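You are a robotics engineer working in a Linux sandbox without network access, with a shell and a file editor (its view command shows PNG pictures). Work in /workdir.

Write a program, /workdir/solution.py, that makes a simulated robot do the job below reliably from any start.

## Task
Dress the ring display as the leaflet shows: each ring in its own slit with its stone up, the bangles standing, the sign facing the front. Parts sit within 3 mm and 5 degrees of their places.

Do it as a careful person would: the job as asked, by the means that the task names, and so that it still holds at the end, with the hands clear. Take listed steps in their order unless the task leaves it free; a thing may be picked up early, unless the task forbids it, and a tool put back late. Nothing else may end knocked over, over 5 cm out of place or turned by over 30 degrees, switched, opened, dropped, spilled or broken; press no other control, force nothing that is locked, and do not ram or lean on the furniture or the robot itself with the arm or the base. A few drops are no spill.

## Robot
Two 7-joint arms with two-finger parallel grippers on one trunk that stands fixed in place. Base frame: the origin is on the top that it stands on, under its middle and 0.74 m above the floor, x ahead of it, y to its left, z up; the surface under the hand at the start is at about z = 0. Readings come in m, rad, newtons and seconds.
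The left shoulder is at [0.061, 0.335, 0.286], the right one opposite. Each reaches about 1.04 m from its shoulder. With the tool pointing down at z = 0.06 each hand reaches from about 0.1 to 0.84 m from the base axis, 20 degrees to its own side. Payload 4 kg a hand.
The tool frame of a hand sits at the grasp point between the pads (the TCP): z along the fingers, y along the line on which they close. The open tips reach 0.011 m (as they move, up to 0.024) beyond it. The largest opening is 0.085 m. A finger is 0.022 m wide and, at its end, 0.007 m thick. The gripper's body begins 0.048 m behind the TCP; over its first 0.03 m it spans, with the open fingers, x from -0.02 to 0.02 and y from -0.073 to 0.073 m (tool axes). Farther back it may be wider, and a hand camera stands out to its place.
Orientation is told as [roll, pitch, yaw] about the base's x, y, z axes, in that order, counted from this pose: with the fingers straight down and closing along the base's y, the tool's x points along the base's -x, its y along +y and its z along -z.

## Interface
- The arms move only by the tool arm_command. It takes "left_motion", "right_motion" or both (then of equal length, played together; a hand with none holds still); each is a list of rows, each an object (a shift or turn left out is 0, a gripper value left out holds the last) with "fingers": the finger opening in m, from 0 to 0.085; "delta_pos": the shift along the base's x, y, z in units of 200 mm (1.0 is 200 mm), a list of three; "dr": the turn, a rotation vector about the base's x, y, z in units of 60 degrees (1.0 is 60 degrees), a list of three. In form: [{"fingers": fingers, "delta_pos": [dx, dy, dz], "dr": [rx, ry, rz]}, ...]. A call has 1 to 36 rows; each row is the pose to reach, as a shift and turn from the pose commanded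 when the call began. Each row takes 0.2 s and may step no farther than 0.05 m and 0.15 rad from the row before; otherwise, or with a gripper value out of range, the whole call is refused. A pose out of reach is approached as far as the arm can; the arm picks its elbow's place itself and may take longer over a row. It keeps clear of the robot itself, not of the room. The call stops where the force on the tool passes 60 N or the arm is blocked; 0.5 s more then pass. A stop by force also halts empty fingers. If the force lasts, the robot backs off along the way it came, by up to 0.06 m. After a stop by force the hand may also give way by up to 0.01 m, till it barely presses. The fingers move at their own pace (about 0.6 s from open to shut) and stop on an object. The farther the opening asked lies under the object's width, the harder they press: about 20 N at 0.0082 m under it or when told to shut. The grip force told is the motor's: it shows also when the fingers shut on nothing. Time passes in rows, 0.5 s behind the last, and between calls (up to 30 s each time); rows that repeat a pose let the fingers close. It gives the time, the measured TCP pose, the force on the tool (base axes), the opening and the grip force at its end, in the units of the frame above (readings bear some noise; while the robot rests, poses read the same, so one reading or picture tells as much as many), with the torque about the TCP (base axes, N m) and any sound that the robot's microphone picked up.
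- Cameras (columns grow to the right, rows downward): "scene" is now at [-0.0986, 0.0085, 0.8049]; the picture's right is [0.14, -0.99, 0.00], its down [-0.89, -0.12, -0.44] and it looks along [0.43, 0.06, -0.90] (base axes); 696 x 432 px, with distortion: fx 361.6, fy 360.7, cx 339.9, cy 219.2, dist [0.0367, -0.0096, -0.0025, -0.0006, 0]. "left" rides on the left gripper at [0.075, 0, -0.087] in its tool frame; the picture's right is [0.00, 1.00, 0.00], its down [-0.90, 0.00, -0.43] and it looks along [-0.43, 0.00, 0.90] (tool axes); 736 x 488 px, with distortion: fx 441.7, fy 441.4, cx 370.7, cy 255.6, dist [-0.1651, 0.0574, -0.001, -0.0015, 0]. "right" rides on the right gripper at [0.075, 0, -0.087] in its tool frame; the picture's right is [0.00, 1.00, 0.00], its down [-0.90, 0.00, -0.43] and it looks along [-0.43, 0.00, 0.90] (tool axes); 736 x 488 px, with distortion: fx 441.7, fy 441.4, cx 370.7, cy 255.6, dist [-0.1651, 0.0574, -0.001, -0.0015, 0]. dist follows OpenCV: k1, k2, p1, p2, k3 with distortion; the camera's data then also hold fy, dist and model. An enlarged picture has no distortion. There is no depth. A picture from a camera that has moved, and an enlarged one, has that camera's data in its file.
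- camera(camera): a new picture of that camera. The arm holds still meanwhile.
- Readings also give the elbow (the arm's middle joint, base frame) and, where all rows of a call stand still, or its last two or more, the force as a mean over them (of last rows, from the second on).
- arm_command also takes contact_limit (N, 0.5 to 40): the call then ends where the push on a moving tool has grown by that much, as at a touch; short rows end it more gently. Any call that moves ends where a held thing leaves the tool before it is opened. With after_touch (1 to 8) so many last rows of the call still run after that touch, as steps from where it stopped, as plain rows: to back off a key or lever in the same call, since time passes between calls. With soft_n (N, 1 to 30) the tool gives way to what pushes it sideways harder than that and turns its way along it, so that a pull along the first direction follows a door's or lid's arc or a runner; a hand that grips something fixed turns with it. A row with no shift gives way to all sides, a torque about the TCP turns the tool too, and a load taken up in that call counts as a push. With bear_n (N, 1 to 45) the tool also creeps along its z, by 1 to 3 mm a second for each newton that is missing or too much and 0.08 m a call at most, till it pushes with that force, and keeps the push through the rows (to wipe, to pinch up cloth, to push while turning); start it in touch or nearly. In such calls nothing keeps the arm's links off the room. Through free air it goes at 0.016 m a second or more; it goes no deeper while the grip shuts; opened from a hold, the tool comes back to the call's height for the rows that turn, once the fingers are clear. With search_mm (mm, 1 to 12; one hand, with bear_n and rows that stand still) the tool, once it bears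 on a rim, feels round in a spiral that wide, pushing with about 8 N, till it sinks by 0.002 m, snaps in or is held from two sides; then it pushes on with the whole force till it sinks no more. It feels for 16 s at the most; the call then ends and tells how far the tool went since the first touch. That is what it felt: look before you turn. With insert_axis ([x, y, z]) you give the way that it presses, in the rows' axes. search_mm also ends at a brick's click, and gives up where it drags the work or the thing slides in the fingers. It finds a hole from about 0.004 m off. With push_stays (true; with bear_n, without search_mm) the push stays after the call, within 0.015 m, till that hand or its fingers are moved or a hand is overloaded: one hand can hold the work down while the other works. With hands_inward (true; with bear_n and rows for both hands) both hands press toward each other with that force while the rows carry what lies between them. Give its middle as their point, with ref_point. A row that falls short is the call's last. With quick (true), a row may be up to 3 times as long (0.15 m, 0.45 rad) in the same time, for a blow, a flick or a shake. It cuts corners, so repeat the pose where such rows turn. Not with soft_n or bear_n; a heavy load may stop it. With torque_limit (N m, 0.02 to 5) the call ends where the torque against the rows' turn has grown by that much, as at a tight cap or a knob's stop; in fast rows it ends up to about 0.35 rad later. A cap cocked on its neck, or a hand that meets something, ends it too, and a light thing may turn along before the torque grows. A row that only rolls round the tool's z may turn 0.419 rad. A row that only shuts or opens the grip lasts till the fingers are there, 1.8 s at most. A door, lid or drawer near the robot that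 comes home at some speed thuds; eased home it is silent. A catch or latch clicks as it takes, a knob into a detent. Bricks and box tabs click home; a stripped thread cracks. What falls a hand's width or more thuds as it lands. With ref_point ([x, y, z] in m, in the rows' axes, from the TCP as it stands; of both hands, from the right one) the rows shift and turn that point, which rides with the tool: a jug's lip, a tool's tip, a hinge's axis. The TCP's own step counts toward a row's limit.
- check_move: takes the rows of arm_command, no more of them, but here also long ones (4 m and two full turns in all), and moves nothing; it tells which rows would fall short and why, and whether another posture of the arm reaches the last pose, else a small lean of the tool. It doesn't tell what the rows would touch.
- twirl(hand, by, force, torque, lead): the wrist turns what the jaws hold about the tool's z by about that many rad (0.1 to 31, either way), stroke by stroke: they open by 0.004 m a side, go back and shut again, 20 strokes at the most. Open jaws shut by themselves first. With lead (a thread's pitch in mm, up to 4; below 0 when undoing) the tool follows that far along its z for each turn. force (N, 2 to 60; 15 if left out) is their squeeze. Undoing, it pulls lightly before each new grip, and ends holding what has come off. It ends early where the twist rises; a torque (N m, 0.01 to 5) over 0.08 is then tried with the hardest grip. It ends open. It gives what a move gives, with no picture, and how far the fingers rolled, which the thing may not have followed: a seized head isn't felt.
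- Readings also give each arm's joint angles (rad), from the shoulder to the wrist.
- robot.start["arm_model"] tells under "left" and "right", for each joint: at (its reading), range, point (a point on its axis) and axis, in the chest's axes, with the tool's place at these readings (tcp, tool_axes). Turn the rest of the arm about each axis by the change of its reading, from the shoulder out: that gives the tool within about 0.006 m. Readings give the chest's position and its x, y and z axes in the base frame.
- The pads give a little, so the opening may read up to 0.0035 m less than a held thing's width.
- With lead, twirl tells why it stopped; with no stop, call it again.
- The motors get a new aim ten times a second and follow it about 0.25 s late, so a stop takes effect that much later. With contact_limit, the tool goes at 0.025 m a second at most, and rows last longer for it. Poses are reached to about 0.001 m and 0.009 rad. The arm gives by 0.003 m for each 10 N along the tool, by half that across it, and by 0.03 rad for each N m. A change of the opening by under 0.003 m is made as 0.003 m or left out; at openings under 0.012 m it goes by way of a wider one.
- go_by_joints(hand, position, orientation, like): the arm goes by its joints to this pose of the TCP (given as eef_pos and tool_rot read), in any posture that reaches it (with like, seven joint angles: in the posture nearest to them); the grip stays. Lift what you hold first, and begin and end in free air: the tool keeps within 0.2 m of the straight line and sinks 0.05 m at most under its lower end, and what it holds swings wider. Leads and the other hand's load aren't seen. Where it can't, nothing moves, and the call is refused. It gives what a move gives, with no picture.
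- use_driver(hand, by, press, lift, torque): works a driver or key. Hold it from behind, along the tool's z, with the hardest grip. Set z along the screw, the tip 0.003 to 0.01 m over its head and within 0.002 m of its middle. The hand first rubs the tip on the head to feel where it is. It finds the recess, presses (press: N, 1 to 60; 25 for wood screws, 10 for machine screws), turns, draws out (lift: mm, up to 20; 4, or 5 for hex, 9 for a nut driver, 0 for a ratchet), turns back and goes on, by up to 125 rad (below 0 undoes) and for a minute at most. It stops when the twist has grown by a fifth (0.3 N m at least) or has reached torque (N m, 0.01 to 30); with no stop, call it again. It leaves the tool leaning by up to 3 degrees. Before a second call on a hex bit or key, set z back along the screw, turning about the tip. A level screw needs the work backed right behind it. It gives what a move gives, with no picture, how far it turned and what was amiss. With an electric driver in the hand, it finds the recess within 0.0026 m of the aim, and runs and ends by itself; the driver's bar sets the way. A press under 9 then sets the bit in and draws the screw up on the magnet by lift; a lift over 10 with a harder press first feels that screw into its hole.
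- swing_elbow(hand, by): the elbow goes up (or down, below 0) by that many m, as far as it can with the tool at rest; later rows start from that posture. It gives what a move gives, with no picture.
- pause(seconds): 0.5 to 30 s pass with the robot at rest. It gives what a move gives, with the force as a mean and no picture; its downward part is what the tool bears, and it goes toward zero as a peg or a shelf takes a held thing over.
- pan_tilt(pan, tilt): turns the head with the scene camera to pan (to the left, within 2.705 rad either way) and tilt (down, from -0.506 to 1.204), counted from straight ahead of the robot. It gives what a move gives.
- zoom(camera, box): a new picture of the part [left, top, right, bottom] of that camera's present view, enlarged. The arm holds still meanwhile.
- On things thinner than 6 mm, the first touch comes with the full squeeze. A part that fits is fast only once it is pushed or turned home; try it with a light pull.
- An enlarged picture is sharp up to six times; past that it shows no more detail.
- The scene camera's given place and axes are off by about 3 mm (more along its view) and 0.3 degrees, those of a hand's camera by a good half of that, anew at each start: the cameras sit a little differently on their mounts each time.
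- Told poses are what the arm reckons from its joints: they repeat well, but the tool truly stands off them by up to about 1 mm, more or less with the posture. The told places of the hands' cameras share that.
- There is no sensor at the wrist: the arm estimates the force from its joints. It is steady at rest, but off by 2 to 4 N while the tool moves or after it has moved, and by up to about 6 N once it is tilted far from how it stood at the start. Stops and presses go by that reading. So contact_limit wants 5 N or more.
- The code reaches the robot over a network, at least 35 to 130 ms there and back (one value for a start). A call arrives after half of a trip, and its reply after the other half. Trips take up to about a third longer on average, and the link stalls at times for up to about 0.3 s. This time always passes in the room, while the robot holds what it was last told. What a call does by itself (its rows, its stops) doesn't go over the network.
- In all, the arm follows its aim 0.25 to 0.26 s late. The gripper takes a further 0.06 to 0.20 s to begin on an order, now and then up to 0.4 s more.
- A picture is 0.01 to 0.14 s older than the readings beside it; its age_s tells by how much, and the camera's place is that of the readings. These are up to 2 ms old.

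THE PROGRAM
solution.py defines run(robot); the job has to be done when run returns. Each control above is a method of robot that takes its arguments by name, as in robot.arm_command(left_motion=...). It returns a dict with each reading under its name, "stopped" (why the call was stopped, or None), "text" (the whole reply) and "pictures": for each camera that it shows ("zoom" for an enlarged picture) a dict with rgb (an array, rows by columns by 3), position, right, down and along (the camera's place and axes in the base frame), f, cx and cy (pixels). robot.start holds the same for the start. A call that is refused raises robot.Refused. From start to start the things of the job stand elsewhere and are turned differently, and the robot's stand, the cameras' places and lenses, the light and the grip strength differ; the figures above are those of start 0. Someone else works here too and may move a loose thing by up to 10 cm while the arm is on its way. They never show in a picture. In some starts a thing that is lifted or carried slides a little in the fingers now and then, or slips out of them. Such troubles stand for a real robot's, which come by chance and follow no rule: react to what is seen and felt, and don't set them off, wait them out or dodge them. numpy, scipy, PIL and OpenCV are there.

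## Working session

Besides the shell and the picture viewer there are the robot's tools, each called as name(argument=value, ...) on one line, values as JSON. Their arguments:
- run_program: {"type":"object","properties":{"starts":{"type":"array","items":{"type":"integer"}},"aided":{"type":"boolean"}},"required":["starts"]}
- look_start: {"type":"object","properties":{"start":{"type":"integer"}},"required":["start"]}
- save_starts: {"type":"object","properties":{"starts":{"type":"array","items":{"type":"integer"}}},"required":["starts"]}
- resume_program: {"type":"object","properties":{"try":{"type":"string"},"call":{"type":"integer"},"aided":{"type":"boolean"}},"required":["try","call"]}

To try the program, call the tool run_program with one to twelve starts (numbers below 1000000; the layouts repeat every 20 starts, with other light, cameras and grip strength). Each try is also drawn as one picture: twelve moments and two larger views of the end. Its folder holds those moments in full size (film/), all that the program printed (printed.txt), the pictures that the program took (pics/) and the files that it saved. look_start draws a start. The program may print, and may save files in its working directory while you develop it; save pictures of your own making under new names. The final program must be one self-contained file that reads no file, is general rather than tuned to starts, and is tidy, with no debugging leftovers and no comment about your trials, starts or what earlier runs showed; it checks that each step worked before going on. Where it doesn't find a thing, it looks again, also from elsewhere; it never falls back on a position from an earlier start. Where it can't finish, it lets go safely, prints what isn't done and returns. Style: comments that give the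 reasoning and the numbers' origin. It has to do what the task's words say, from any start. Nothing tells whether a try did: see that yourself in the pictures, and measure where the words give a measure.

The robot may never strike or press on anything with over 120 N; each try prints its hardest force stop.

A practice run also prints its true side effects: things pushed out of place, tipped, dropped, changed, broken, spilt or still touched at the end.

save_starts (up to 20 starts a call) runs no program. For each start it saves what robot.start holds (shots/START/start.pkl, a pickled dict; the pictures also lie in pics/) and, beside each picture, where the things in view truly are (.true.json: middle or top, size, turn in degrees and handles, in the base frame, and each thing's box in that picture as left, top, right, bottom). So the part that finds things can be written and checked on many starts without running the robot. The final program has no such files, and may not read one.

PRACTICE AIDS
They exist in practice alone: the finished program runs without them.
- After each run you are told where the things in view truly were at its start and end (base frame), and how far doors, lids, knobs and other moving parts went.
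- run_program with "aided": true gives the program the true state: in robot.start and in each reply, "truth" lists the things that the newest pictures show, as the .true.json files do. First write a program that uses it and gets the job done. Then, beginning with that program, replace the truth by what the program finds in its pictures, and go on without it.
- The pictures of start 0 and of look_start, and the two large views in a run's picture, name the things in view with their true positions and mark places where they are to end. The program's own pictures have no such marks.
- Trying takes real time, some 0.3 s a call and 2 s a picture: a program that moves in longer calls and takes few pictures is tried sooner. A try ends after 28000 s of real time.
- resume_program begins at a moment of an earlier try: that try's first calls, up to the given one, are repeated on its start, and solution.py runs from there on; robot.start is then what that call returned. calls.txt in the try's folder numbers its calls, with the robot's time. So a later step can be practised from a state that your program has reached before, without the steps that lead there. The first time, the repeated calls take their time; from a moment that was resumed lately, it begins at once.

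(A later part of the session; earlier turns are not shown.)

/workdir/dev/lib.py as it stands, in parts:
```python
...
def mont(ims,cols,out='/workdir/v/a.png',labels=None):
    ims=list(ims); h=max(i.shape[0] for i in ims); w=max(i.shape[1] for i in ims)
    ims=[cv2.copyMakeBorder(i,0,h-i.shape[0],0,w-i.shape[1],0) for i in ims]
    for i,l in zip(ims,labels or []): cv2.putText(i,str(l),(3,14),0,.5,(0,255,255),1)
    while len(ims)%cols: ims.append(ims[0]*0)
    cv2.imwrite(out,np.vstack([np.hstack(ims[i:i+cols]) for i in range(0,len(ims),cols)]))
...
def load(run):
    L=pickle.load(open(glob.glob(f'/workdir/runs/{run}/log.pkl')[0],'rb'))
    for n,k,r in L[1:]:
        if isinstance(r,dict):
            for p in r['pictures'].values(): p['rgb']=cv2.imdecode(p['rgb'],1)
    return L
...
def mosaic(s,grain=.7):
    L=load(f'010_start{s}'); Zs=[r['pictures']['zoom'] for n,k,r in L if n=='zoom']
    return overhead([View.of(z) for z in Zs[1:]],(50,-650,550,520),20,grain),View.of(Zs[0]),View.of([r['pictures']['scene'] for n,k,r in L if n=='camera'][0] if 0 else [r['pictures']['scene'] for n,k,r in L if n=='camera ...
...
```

```bash
cd /workdir && cat src/50_arm.py dev/mk.sh dev/hook.py dev/lib.py
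```

```text
# ---------------------------------------------------------------- arms

# From the robot's arm model: the two long links, and the wrist's place in the tool frame.
UPPER_ARM, FOREARM, WRIST = 420.8, 314.3, np.array([0, 0, -309.5])
# The elbow's limits keep the wrist between 245 and 735 from the shoulder.
NEAREST, FARTHEST = 255, 718
WRIST_BEND = 2.04


class Arm:
    def __init__(self, robot, side):
        self.robot, self.side = robot, side
        self.shoulder = np.array([60., 330 if side == "left" else -330, 286])
        self.bias = np.zeros(3)     # brings this arm's readings into agreement with the other's
        self.read(robot.start)
        self.aim = self.pose        # the commanded pose, from which rows are counted
        self.mount = inv(self.pose) @ told_camera(robot.start["pictures"][side])

    def read(self, reply):
        turn = Rotation.from_euler("xyz", reply[self.side + "_tool_rot"]).as_rotvec()
        self.pose = pose(np.array(reply[self.side + "_eef_pos"]) * 1000 + self.bias, turn) @ DOWN
        self.gap = reply[self.side + "_finger_gap"] * 1000
        self.force = np.array(reply[self.side + "_wrist_force"])
        self.twist = np.pi - reply[self.side + "_joint angles"][6]

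    def rows(self, poses):
        rows, last = [], np.zeros(3)
        for shift, turn in zip((poses - self.aim)[:, :3, 3], rotvec(poses @ inv(self.aim))):
            # A turn has to count on past half a circle, not jump to the other sense.
            last = min(turn, turn - 2 * np.pi * unit(turn), key=lambda option: norm(option - last))
            rows.append({"delta_pos": (shift / 200).tolist(), "dr": (last / (60 * DEG)).tolist()})
        return rows

    def command(self, rows, **options):
        reply = self.robot.arm_command(**{self.side + "_motion": rows}, **options)
        self.read(reply)
        return reply["stopped"]

    def follow(self, poses, touch=None):
        """Pass through the poses. Returns None, or why the arm stopped on the way:
        "touch", "slip" (the held part left the fingers) or "blocked"."""
        options = {"contact_limit": touch} if touch else {}
        while len(poses):
            leg, poses = poses[:36], poses[36:]
            stopped = self.command(self.rows(leg), **options)
            if stopped and "as much as was asked" in stopped:
                # The commanded pose stays on the line, as far along as the tool got.
                way = between(self.aim, leg[-1], 0.1)
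                self.aim = way[apart(way, self.pose)[0].argmin()]
                return "touch"
            distance, angle = apart(leg[-1], self.pose)
            if stopped or distance > 2.5 or angle > 2 * DEG:
                self.aim = self.pose
                return "slip" if stopped and "left the tool" in stopped else "blocked"
            # The tool scatters about the commanded pose, so a reading corrects that only in part.
            self.aim = nudged(leg[-1], (self.pose - leg[-1])[:3, 3] / 4, rotvec(self.pose @ inv(leg[-1])) / 4)
        return None

    def go(self, goal, step=45, touch=None):
        return self.follow(between(self.aim, goal, step), touch)

    def fingers(self, gap):
        self.command([{"fingers": float(np.clip(gap, 0, OPEN)) / 1000}])

    def picture(self):
        # The arm creeps on by some tenths of a mm after a move.
        self.read(self.robot.pause(seconds=0.5))
        return self.robot.camera(camera=self.side)["pictures"][self.side]

    def view(self, picture, fingers=False):
        view = View.of(picture, self.pose @ self.mount)
        if not fingers:
            for a_box in finger_boxes(self.gap):
                view.blank(apply(self.pose, corners(a_box)), 2)
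        return view

    def look(self):
        return self.view(self.picture())

    def calibrate(self, picture):
        """Correct the camera's place on the tool by where the open fingers show. That puts
        its error near zero just where it matters, between the fingertips."""
        found = fit(finger_outline(self.gap), [self.view(picture, True)], self.pose, 2.5, 0.01 * DEG, tries=60)
        if found.quality > 0.55:
            self.mount = inv(found.pose) @ self.pose @ self.mount
        return found.quality > 0.55

    def posture(self, tools):
        """For tool poses, with the elbow up: the room left to the reach's limits in mm, and
        the last joint's angle, which cannot pass through 0."""
        out = tools[:, :3, :3] @ WRIST + tools[:, :3, 3] - self.shoulder
        span = norm(out, axis=1, keepdims=True)
        ahead = (span ** 2 + UPPER_ARM ** 2 - FOREARM ** 2) / (2 * span)
        up = unit(Z - unit(out) * unit(out)[:, 2:])
        elbow = ahead * unit(out) + np.sqrt(np.maximum(UPPER_ARM ** 2 - ahead ** 2, 0)) * up
        hinge = np.cross(out - elbow, tools[:, :3, 2])
        bend = angle_between(out - elbow, tools[:, :3, 2])
        room = np.min([span[:, 0] - NEAREST, FARTHEST - span[:, 0], 200 * (WRIST_BEND - bend)], 0)
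        twist = np.arctan2(-np.sum(hinge * tools[:, :3, 0], 1), np.sum(hinge * tools[:, :3, 1], 1))
        return room, twist % (2 * np.pi)

    def ease(self, tools):
        """How far the poses are from any limit, counting 0.01 rad of the last joint as 1 mm.
        The arm moves its elbow as it likes, which shifts that joint by up to 0.35 rad."""
        room, twist = self.posture(tools)
        return np.minimum(room, 100 * (np.pi - abs(twist - np.pi) - 0.35))

    def pulled_into_reach(self, tools):
        """A path's poses, shifted level so that the wrist is neither too near nor too far."""
        out = tools[:, :3, :3] @ WRIST + tools[:, :3, 3] - self.shoulder
        radius, span = norm(out[:, :2], axis=1), norm(out, axis=1)
        near, far = (np.sqrt(np.maximum(limit ** 2 - out[:, 2] ** 2, 0))
                     for limit in (min(NEAREST, *span[[0, -1]]), max(FARTHEST, *span[[0, -1]])))
        # Close over the shoulder the first joint would have to whip round.
        wanted = np.clip(radius, np.maximum(near, min(215, *radius[[0, -1]])), far)
        return nudged(tools, out * (1, 1, 0) * (wanted / radius - 1)[:, None])

    def path(self, stops, goal):
        """Poses through the stops (x, y, z and the share of the turn made by then), turning
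        to the goal the way round that the last joint allows."""
        leans = [swing(-Z, end[:3, 2]) for end in (self.aim, goal)]
        yaws = [rotvec(pose(turn=-lean) @ end @ DOWN)[2] for lean, end in zip(leans, (self.aim, goal))]

        def poses_for(yaw):
            angle = abs(yaw) + norm(leans[1] - leans[0])
            legs = [np.linspace(a, b, int(max(norm(b[:3] - a[:3]) / 14, angle * (b - a)[3] / 0.06)) + 1, False)
                    for a, b in zip(stops, stops[1:])]
            places, share = np.split(np.vstack(legs + [stops[-1]]), [3], axis=1)
            return self.pulled_into_reach(pose(places, leans[0] + share * (leans[1] - leans[0]))
                                          @ pose(turn=Z * (yaws[0] + share * yaw)) @ DOWN)

        short = (yaws[1] - yaws[0] + np.pi) % (2 * np.pi) - np.pi
        twist = np.unwrap(self.posture(poses_for(short))[1])
        twist += 2 * np.pi * round((self.twist - twist[0]) / (2 * np.pi))
        return poses_for(short - 2 * np.pi * np.floor(twist[-1] / (2 * np.pi)))[1:]

    def route(self, goal, boxes, obstacles, hub):
        """The lowest way to the goal that keeps the boxes on the tool clear of the obstacles:
        straight, else over them, else by way of the hub, where there is room to turn."""
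        ends = np.array([self.aim, goal])
        clear_ends = clearance(placed_boxes(ends, boxes), obstacles)
        start, end = ends[:, :3, 3]
        for lift, detour in sorted(itertools.product((0, 15, 30, 50, 75, 110, 160, 230), (False, True)),
                                   key=lambda way: way[0] + 70 * way[1]):
            first, last = np.maximum((start[2], end[2]), min(start[2], end[2]) + lift)
            middle = [(*hub[:2], first, 0), (*hub[:2], last, 1)] if detour else []
            poses = self.path(np.array([(*start, 0), (*start[:2], first, 0), *middle,
                                        (*end[:2], last, 1), (*end, 1)]), goal)
            # The hand may start and end close to things, but must gain room as it leaves them.
            from_ends = norm(poses[:, None, :3, 3] - ends[:, :3, 3], axis=2)
            wanted = np.minimum((clear_ends - 1 + 0.1 * from_ends).min(1), 12)
            if (clearance(placed_boxes(poses, boxes), obstacles) >= wanted).all():
                poses = thinned(self.aim, poses)
                if self.reaches(poses):
                    return poses
        return None

    def reaches(self, poses):
        """Whether the robot itself expects to get through the poses."""
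        picked = poses[np.linspace(0, len(poses) - 1, min(len(poses), 36)).round().astype(int)]
        reply = self.robot.check_move(**{self.side + "_motion": self.rows(picked)})
        return "fall short" not in reply["text"]


def thinned(start, poses):
    """As few of the poses as the limits of a row allow, with the corners kept."""
    kept, skipped = [start], []
    for one, following in zip(poses, poses[1:]):
        skipped.append(one[:3, 3])
        distance, angle = apart(kept[-1], following)
        heading = unit((following - kept[-1])[:3, 3])
        aside = norm(np.cross(np.array(skipped) - kept[-1][:3, 3], heading), axis=1).max()
        if distance > 45 or angle > 0.13 or aside > 2:
            kept.extend(between(kept[-1], one))
            skipped = []
    return np.array(kept[1:] + list(between(kept[-1], poses[-1])))


#!/bin/bash
# mk.sh [extra]  builds solution.py with the recorder; mk.sh final builds the plain file
cd /workdir
if [ "$1" = final ]; then cat src/[0-9]*.py > solution.py; else cat src/[0-9]*.py $1 dev/hook.py > solution.py; fi
python -m py_compile solution.py && wc -l solution.py

# ---- development only
import pickle as _pk
class _Rec:
    def __init__(s, robot): s._r = robot; s.start = robot.start; s.Refused = robot.Refused; s.log = [('start', {}, robot.start)]
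    def __getattr__(s, name):
        def call(**kw):
            try: r = getattr(s._r, name)(**kw)
            except s.Refused as e:
                s.log.append((name, kw, 'REFUSED ' + str(e))); raise
            q = dict(r)
            q['pictures'] = {k: dict(p, rgb=cv2.imencode('.png', p['rgb'])[1]) for k, p in (r.get('pictures') or {}).items()}
            s.log.append((name, kw, q)); return r
        return call
_run = run
def run(robot):
    np.set_printoptions(precision=1, suppress=True, linewidth=200)
    rec = _Rec(robot)
    try: _run(rec)
    finally: _pk.dump(rec.log, open('log.pkl', 'wb'))
import glob,pickle,time,sys,json,types
import numpy as np
SRC=''.join(open(f).read() for f in sorted(glob.glob('/workdir/src/[0-9]*.py')))
exec(compile(SRC,'src','exec'),globals())
np.set_printoptions(precision=2,suppress=True,linewidth=180)
def draw(view,items,s=2,crop=None,blur=1,others=(),size=None):
    im=view.rgb[...,::-1].copy(); im[view.usable==0]=im[view.usable==0]//2+np.uint8([40,0,0])
    allu=[]
    marks=[]
    for shape,T in items:
        sg=Sighting(view,shape,T[None],others); sup=sg.measure(T[None],blur)[0][0]
        P,_=shape.outline(apply(inv(T),view.eye[None])[None]); u=view.project(apply(T,P[0])); allu.append(u)
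        marks+=[(a,b) for a,b,c in zip(u,sup,sg.seen[0]) if c]
    x0=y0=0
    if crop:
        u=np.vstack(allu); c=(u.min(0)+u.max(0))/2; h=max((u.max(0)-u.min(0)).max()/2+crop,10); x0,y0=c-h; s=(size or 480)/(2*h)
        im=cv2.warpAffine(im,np.array([[s,0,(.5-x0)*s-.5],[0,s,(.5-y0)*s-.5]]),(size or 480,)*2,flags=cv2.INTER_CUBIC)
    else: im=cv2.resize(im,None,fx=s,fy=s,interpolation=cv2.INTER_CUBIC)
    for a,b in marks:
        cv2.circle(im,tuple(int(x) for x in ((a-(x0,y0)+.5)*s-.5)*16),20,(0,int(255*min(1,b*1.5)),int(255*min(1,2*(1-b)))),-1,16,4)
    return im
def mont(ims,cols,out='/workdir/v/a.png',labels=None):
    ims=list(ims); h=max(i.shape[0] for i in ims); w=max(i.shape[1] for i in ims)
    ims=[cv2.copyMakeBorder(i,0,h-i.shape[0],0,w-i.shape[1],0) for i in ims]
    for i,l in zip(ims,labels or []): cv2.putText(i,str(l),(3,14),0,.5,(0,255,255),1)
    while len(ims)%cols: ims.append(ims[0]*0)
    cv2.imwrite(out,np.vstack([np.hstack(ims[i:i+cols]) for i in range(0,len(ims),cols)]))
def show(T): return np.r_[T[:3,3],rotvec(T)/DEG]
def load(run):
    L=pickle.load(open(glob.glob(f'/workdir/runs/{run}/log.pkl')[0],'rb'))
    for n,k,r in L[1:]:
        if isinstance(r,dict):
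            for p in r['pictures'].values(): p['rgb']=cv2.imdecode(p['rgb'],1)
    return L
def hand_views(L,fingers=False):
    rb=types.SimpleNamespace(start=L[0][2]); A={k:Arm(rb,k) for k in ('left','right')}; out=[]; N={}; done=set()
    for k,a in A.items():
        n=a.mount.copy(); n[:3,3]=(75,0,-87.4); N[k]=(n,(a.pose@a.mount-a.pose@n)[:3,3])
    for i,(n,k,r) in enumerate(L):
        if n in('arm_command','pause') and isinstance(r,dict):
            for a in A.values(): a.read(r)
        if n=='camera' and k['camera']!='scene':
            a=A[k['camera']]; p=r['pictures'][a.side]
            if L[i-1][0]!='pause': a.pose=nudged(told_camera(p),-N[a.side][1])@inv(N[a.side][0])
            if a.side not in done and a.gap>80 and a.calibrate(p): done.add(a.side)
            v=a.view(p,fingers); v.tool=a.pose; v.gap=a.gap; v.i=i; v.truth=r.get('truth'); v.side=a.side; out.append(v)
    return out
def old_views(run='004_start0',fingers=False):
    C=np.load('/workdir/dev/cam4.npy'); C=pose(C[:3]*1000,C[3:]); out=[]
    for p in pickle.load(open(f'/workdir/runs/{run}/log.pkl','rb')):
        v=View.of(p,nudged(told_camera(p),(1.33,-.3,-.05))@C); T=pose(p['tcp']*1000); T[:3,:3]=p['R']; v.tool=T; v.gap=p['gap']*1000; v.truth=p.get('truth')
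        if not fingers:
            for b in finger_boxes(v.gap): v.blank(apply(T,corners(b)),2)
        out.append(v)
    return out
SH={24:(0,-100,0),25:(0,0,0),29:(-50,-100,0),31:(0,50,0),34:(0,0,0),38:(0,0,0)}
def mosaic(s,grain=.7):
    L=load(f'010_start{s}'); Zs=[r['pictures']['zoom'] for n,k,r in L if n=='zoom']
    return overhead([View.of(z) for z in Zs[1:]],(50,-650,550,520),20,grain),View.of(Zs[0]),View.of([r['pictures']['scene'] for n,k,r in L if n=='camera'][0] if 0 else [r['pictures']['scene'] for n,k,r in L if n=='camera' and k['camera']=='scene'][0])
Ob=lambda shape,T:types.SimpleNamespace(shape=shape,pose=T)
def plane(view,T,lo,hi,s,grid):
    a,b=np.meshgrid(np.arange(lo[0],hi[0],s),np.arange(hi[1],lo[1],-s))
    u=view.project(apply(T,np.stack([a,b,0*a],-1).reshape(-1,3))).reshape(a.shape+(2,)).astype(np.float32)
    im=cv2.remap(view.rgb,u,None,cv2.INTER_CUBIC)[...,::-1].copy()
    for x in np.arange(np.ceil(lo[0]/grid)*grid,hi[0],grid): c=int(round((x-lo[0])/s)); im[::6,min(c,im.shape[1]-1)]=(0,255,0); cv2.putText(im,'%.0f'%x,(c,10),0,.35,(0,0,255))
    for x in np.arange(np.ceil(lo[1]/grid)*grid,hi[1],grid): c=int(round((hi[1]-x)/s)); im[min(c,im.shape[0]-1),::6]=(0,255,0); cv2.putText(im,'%.0f'%x,(0,c),0,.35,(0,0,255))
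    return im
def tune(make,p0,groups,blurs=(3,1.8,1,1),sig=3.,others=None):
    """groups: [views, pose, shift slack, turn slack]; joint GN over params and poses; make(p,g)->Shape"""
    names=list(p0); p=np.array([p0[k] for k in names],float); G=[list(g) for g in groups]; T0=[g[1].copy() for g in G]; n=len(p)
    for blur in blurs:
        for it in range(4):
            N=n+6*len(G); H=np.zeros((N,N)); b=np.zeros(N); H[:n,:n]+=np.eye(n)/sig**2; q=[]
            for gi,g in enumerate(G):
                mk=lambda p:make(types.SimpleNamespace(**dict(zip(names,p))),g); sh=mk(p); alt=[mk(p+1e-4*np.eye(n)[j]) for j in range(n)]; T=g[1]
                ix=np.r_[np.arange(n),n+6*gi+np.arange(6)]; sl=np.r_[np.broadcast_to(g[2],3),np.broadcast_to(g[3],3)]
                d=inv(T0[gi])@T; H[ix[n:],ix[n:]]+=1/sl**2; b[ix[n:]]-=np.r_[d[:3,3],rotvec(d)]/sl**2
                for v in g[0]:
                    sg=Sighting(v,sh,T[None],others(g) if others else ()); s,w,J=[x[0] for x in sg.measure(T[None],blur)]; e=apply(inv(T),v.eye[None])[None]; P=sh.outline(e)[0][0]
                    Jp=np.stack([((a.outline(e)[0][0]-P)/1e-4*J[:,:3]).sum(1) if len(a.points)==len(P) else 0*s for a in alt],1); J=np.hstack([Jp,J]); W=s*4/blur**2
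                    H[np.ix_(ix,ix)]+=J.T@(J*W[:,None]); b[ix]+=J.T@(W*w); q.append(s.sum()/max(sg.seen.sum(),1))
            st=np.linalg.solve(H,b); p+=st[:n]
            for gi,g in enumerate(G): g[1]=g[1]@pose(st[n+6*gi:][:3],st[n+6*gi:][3:6])
    sd=np.sqrt(np.diag(inv(H)))
    print(' '.join('%s=%.2f(%.2f)'%(k,x,e) for k,x,e in zip(names,p,sd)),'| q %.2f'%np.mean(q))
    return types.SimpleNamespace(**dict(zip(names,p))),[g[1] for g in G]
```

```bash
cd /workdir; ls dev; cat dev/collect1.py; cat dev/t12.py | head -80
```

```text
base.py
cam4.npy
collect1.py
g1.py
g2.py
g3.py
g4.py
g5.py
geo.py
hook.py
lib.py
lm.py
mk.sh
mont.py
t1.py
t10.py
t11.py
t12.py
t2.py
t3.py
t4.py
t5.py
t6.py
t7.py
t8.py
t9.py
def run(robot):
    L,R=Arm(robot,'left'),Arm(robot,'right')
    far=placed_boxes(np.eye(4),np.array([box((400,700),450,(0,270)),box((0,700),800,(-10,110))]))
    for arm,s in ((L,1),(R,-1)):
        goal=pose((240,s*460,460),Z*s*-np.pi/2*.0)@DOWN
        goal=pose((240,s*460,460),Z*(-s*.9))@DOWN
        tw=arm.posture(arm.aim[None])[1][0]
        best=min((pose((240,s*455,450),Z*y)@DOWN for y in (0,np.pi)),key=lambda g:abs(arm.posture(g[None])[1][0]-tw))
        w=arm.route(best,hand_boxes(85),far,np.array([250,0,0.]))
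        print(arm.side,None if w is None else (len(w),arm.follow(w)),arm.posture(arm.pose[None]))
    robot.pan_tilt(pan=0.,tilt=1.2)
    p=robot.camera(camera='scene')['pictures']['scene']; v=View.of(p)
    def zoom(P):
        u=v.project(P)-(40,20); b=[*np.maximum(u.min(0),0),*np.minimum(u.max(0),(696,432))]
        robot.zoom(camera='scene',box=[int(x) for x in b])
    zoom(corners(box((400,620),320,(0,270))))
    for x in (50,290):
        for y in (-650,-360,-70,220):
            zoom(corners(box((x-10,x+250),(y-10,y+300),0)))
    T={t['name']:np.array(t['centre'])*1000 for t in robot.start['truth']}
    b=T['round gold display bangle']-(369,-205,45)
    for p,yaw,gap in (((300,20,110),0,85),((300,20,70),0,30),((233,-185,110),0,24),((233,-185,75),0,24),((210,-250,110),np.pi,24),((350,-205,130),np.pi/2,20),((383,40,140),np.pi/2,20),((383,40,140),0,20)):
        w=L.route(pose(b+p,Z*yaw)@DOWN,hand_boxes(85),placed_boxes(pose(b),np.array([box((450,700),300,(0,270)),box((0,700),800,(-10,45)),box((325,390),(-240,80),(0,86))])),b+(250,0,0))
        if w is None: print('no route',p); continue
        r=L.follow(w); L.fingers(gap); L.picture()
        if r: print(p,r)
from lib import *
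def leaf(p,g):
    E=[line((0,-210,0),(0,210,0),8),line((0,-210,p.top),(0,210,p.top),8)]+[line((0,y,0),(0,y,p.top),8) for y in (-210,210)]
    E+=[line((0,-p.w,s),(0,p.w,s),8) for s in (p.s0,p.s1,p.s2,p.s3)]+[line((0,y,p.s0),(0,y,p.s3),8) for y in (-p.w,0,p.w)]+[line((0,y,p.s1),(0,y,p.s3),8) for y in (-p.w/2,p.w/2)]
    return Shape('l',E,[box((0,5),210,(0,297))],opaque=())
def basket(p,g):
    E=[]
    for (hx,hy,z) in ((p.x,p.y,p.z),(p.bx,p.by,0)):
        for s in (1,-1): E+=[line((s*hx,25-hy,z),(s*hx,hy-25,z),8),line((25-hx,s*hy,z),(hx-25,s*hy,z),8)]
    return Shape('b',E,[box(135,110,(0,80))],opaque=[box(130,105,(0,79))],pockets=[box(130,105,(5,80))])
G=[];B=[];ims=[]
for s,c,yaw in ((24,(557,-175),4),(29,(511,-19),-5)):
    m,z,sc=mosaic(s); T=pose((*c,0),Z*yaw*DEG)@pose((-94,4,3),Y*29*DEG)
    G.append([[z,m],fit(leaf(types.SimpleNamespace(top=300,w=202,s0=9,s1=97,s2=187,s3=272),0),[z,m],T,4,.03).pose,10,.1]); B.append([[m,sc],pose(np.add((423,-500,0),SH[s])),2,.01])
p,T=tune(leaf,dict(top=300,w=202,s0=9,s1=97,s2=187,s3=272),G,blurs=(5,3,1.8)); print([show(t) for t in T],[ (rotvec(pose(turn=swing(t[:3,1],Y))@t)/DEG) for t in T])
ims+=[draw(G[1][0][0],[(leaf(p,0),T[1])],s=1)]
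p,T=tune(basket,dict(x=142,y=117,z=80,bx=143,by=118),B,blurs=(8,5,3,1.8)); print([show(t) for t in T])
ims+=[draw(B[1][0][1],[(basket(p,0),T[1])],crop=15,size=434),draw(B[0][0][0],[(basket(p,0),T[0])],crop=15,size=434)]
mont(ims,3,'/workdir/v/a1.png'); a,b=cv2.imread('/workdir/v/a.png'),cv2.imread('/workdir/v/a1.png'); cv2.imwrite('/workdir/v/a.png',np.vstack([a,cv2.resize(b,(1700,int(b.shape[0]*1700/b.shape[1])))]))
```

View /workdir/start0/pics/000_scene.png

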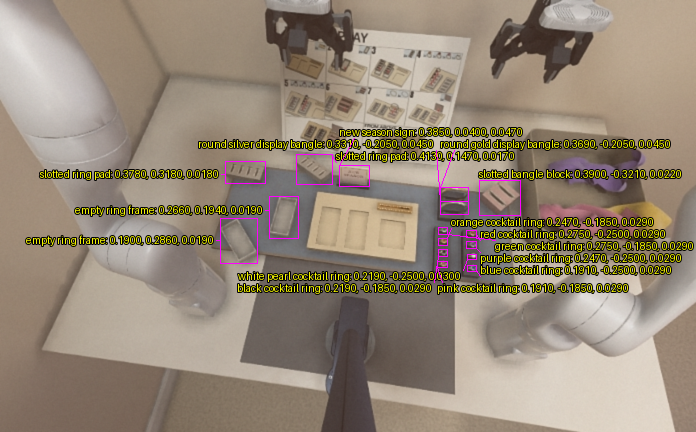

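```bash
cd /workdir && ls shots/4 shots/4/pics; python - <<'E'
import json,glob
t=json.load(open(glob.glob('shots/4/pics/*scene.true.json')[0]))
print(type(t))
for x in (t if isinstance(t,list) else t.items()): print(x)
E
cd dev && python - <<'E'
from lib import *
ims=[]
for s in (24,38):
    m,z,sc=mosaic(s); print(m.rgb.shape,m.eye); ims.append(m.rgb[...,::-1])
mont(ims,1)
E
```

```text
shots/4:
pics
start.pkl

shots/4/pics:
000_left.json
000_left.png
000_left.true.json
000_right.json
000_right.png
000_right.true.json
000_scene.json
000_scene.png
000_scene.true.json
<class 'dict'>
('time_s', 0.0)
('things', [{'name': 'empty ring frame', 'centre': [0.23, 0.09, 0.019], 'size': [0.045, 0.098, 0.019], 'yaw': -90.0, 'tilt': 0, 'foot_top_z': [0.009, 0.028], 'box': [273, 218, 295, 259]}, {'name': 'slotted ring pad', 'centre': [0.382, 0.096, 0.018], 'size': [0.039, 0.092, 0.018], 'yaw': -15.0, 'tilt': 0, 'foot_top_z': [0.009, 0.027], 'box': [260, 177, 297, 197]}, {'name': 'empty ring frame', 'centre': [0.182, 0.211, 0.019], 'size': [0.045, 0.098, 0.019], 'yaw': 42.0, 'tilt': 0, 'foot_top_z': [0.009, 0.028], 'box': [212, 242, 257, 284]}, {'name': 'slotted ring pad', 'centre': [0.339, 0.245, 0.018], 'size': [0.039, 0.092, 0.018], 'yaw': 30.0, 'tilt': 0, 'foot_top_z': [0.009, 0.027], 'box': [201, 191, 242, 223]}, {'name': 'white pearl cocktail ring', 'centre': [0.219, -0.35, 0.03], 'size': [0.021, 0.01, 0.029], 'yaw': -90.0, 'tilt': 1, 'foot_top_z': [0.015, 0.045], 'box': [453, 217, 461, 223]}, {'name': 'pink cocktail ring', 'centre': [0.154, -0.301, 0.004], 'size': [0.021, 0.012, 0.027], 'yaw': 165.0, 'tilt': 80, 'foot_top_z': [-0.004, 0.012], 'box': [436, 247, 447, 255]}, {'name': 'red cocktail ring', 'centre': [0.275, -0.35, 0.029], 'size': [0.021, 0.012, 0.027], 'yaw': -90.0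, 'tilt': 1, 'foot_top_z': [0.015, 0.043], 'box': [447, 197, 455, 204]}, {'name': 'orange cocktail ring', 'centre': [0.247, -0.285, 0.029], 'size': [0.021, 0.012, 0.027], 'yaw': -90.0, 'tilt': 1, 'foot_top_z': [0.015, 0.043], 'box': [425, 210, 434, 216]}, {'name': 'blue cocktail ring', 'centre': [0.191, -0.35, 0.029], 'size': [0.021, 0.012, 0.027], 'yaw': -90.0, 'tilt': 1, 'foot_top_z': [0.015, 0.043], 'box': [455, 227, 464, 234]}, {'name': 'green cocktail ring', 'centre': [0.275, -0.285, 0.029], 'size': [0.021, 0.012, 0.027], 'yaw': -90.0, 'tilt': 1, 'foot_top_z': [0.015, 0.043], 'box': [422, 200, 430, 206]}, {'name': 'purple cocktail ring', 'centre': [0.247, -0.35, 0.029], 'size': [0.021, 0.012, 0.027], 'yaw': -90.0, 'tilt': 1, 'foot_top_z': [0.015, 0.043], 'box': [450, 207, 458, 214]}, {'name': 'black cocktail ring', 'centre': [0.219, -0.285, 0.029], 'size': [0.021, 0.012, 0.027], 'yaw': -90.0, 'tilt': 1, 'foot_top_z': [0.015, 0.043], 'box': [428, 220, 436, 226]}, {'name': 'slotted bangle block', 'centre': [0.35, -0.41, 0.022], 'size': [0.058, 0.07, 0.026], 'yaw': -90.0, 'tilt': 0, 'foot_top_z': [0.009, 0.035], 'box': [450, 162, 482, 191]}, {'name': 'round gold display bangle', 'centre': [0.369, -0.305, 0.045], 'size': [0.062, 0.006, 0.062], 'yaw': -90.0, 'tilt': 0, 'foot_top_z': [0.014, 0.076], 'box': [416, 162, 439, 176]}, {'name': 'round silver display bangle', 'centre': [0.331, -0.305, 0.045], 'size': [0.062, 0.006, 0.062], 'yaw': -90.0, 'tilt': 0, 'foot_top_z': [0.014, 0.076], 'box': [419, 175, 443, 188]}, {'name': 'new season sign', 'centre': [0.385, -0.06, 0.047], 'size': [0.07, 0.003, 0.075], 'yaw': -90.0, 'tilt': 3, 'foot_top_z': [0.01, 0.085], 'box': [322, 163, 350, 182]}])
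(714, 1671, 3) [-104.1    0.1  800. ]
(714, 1671, 3) [-104.    0.  800.]
```

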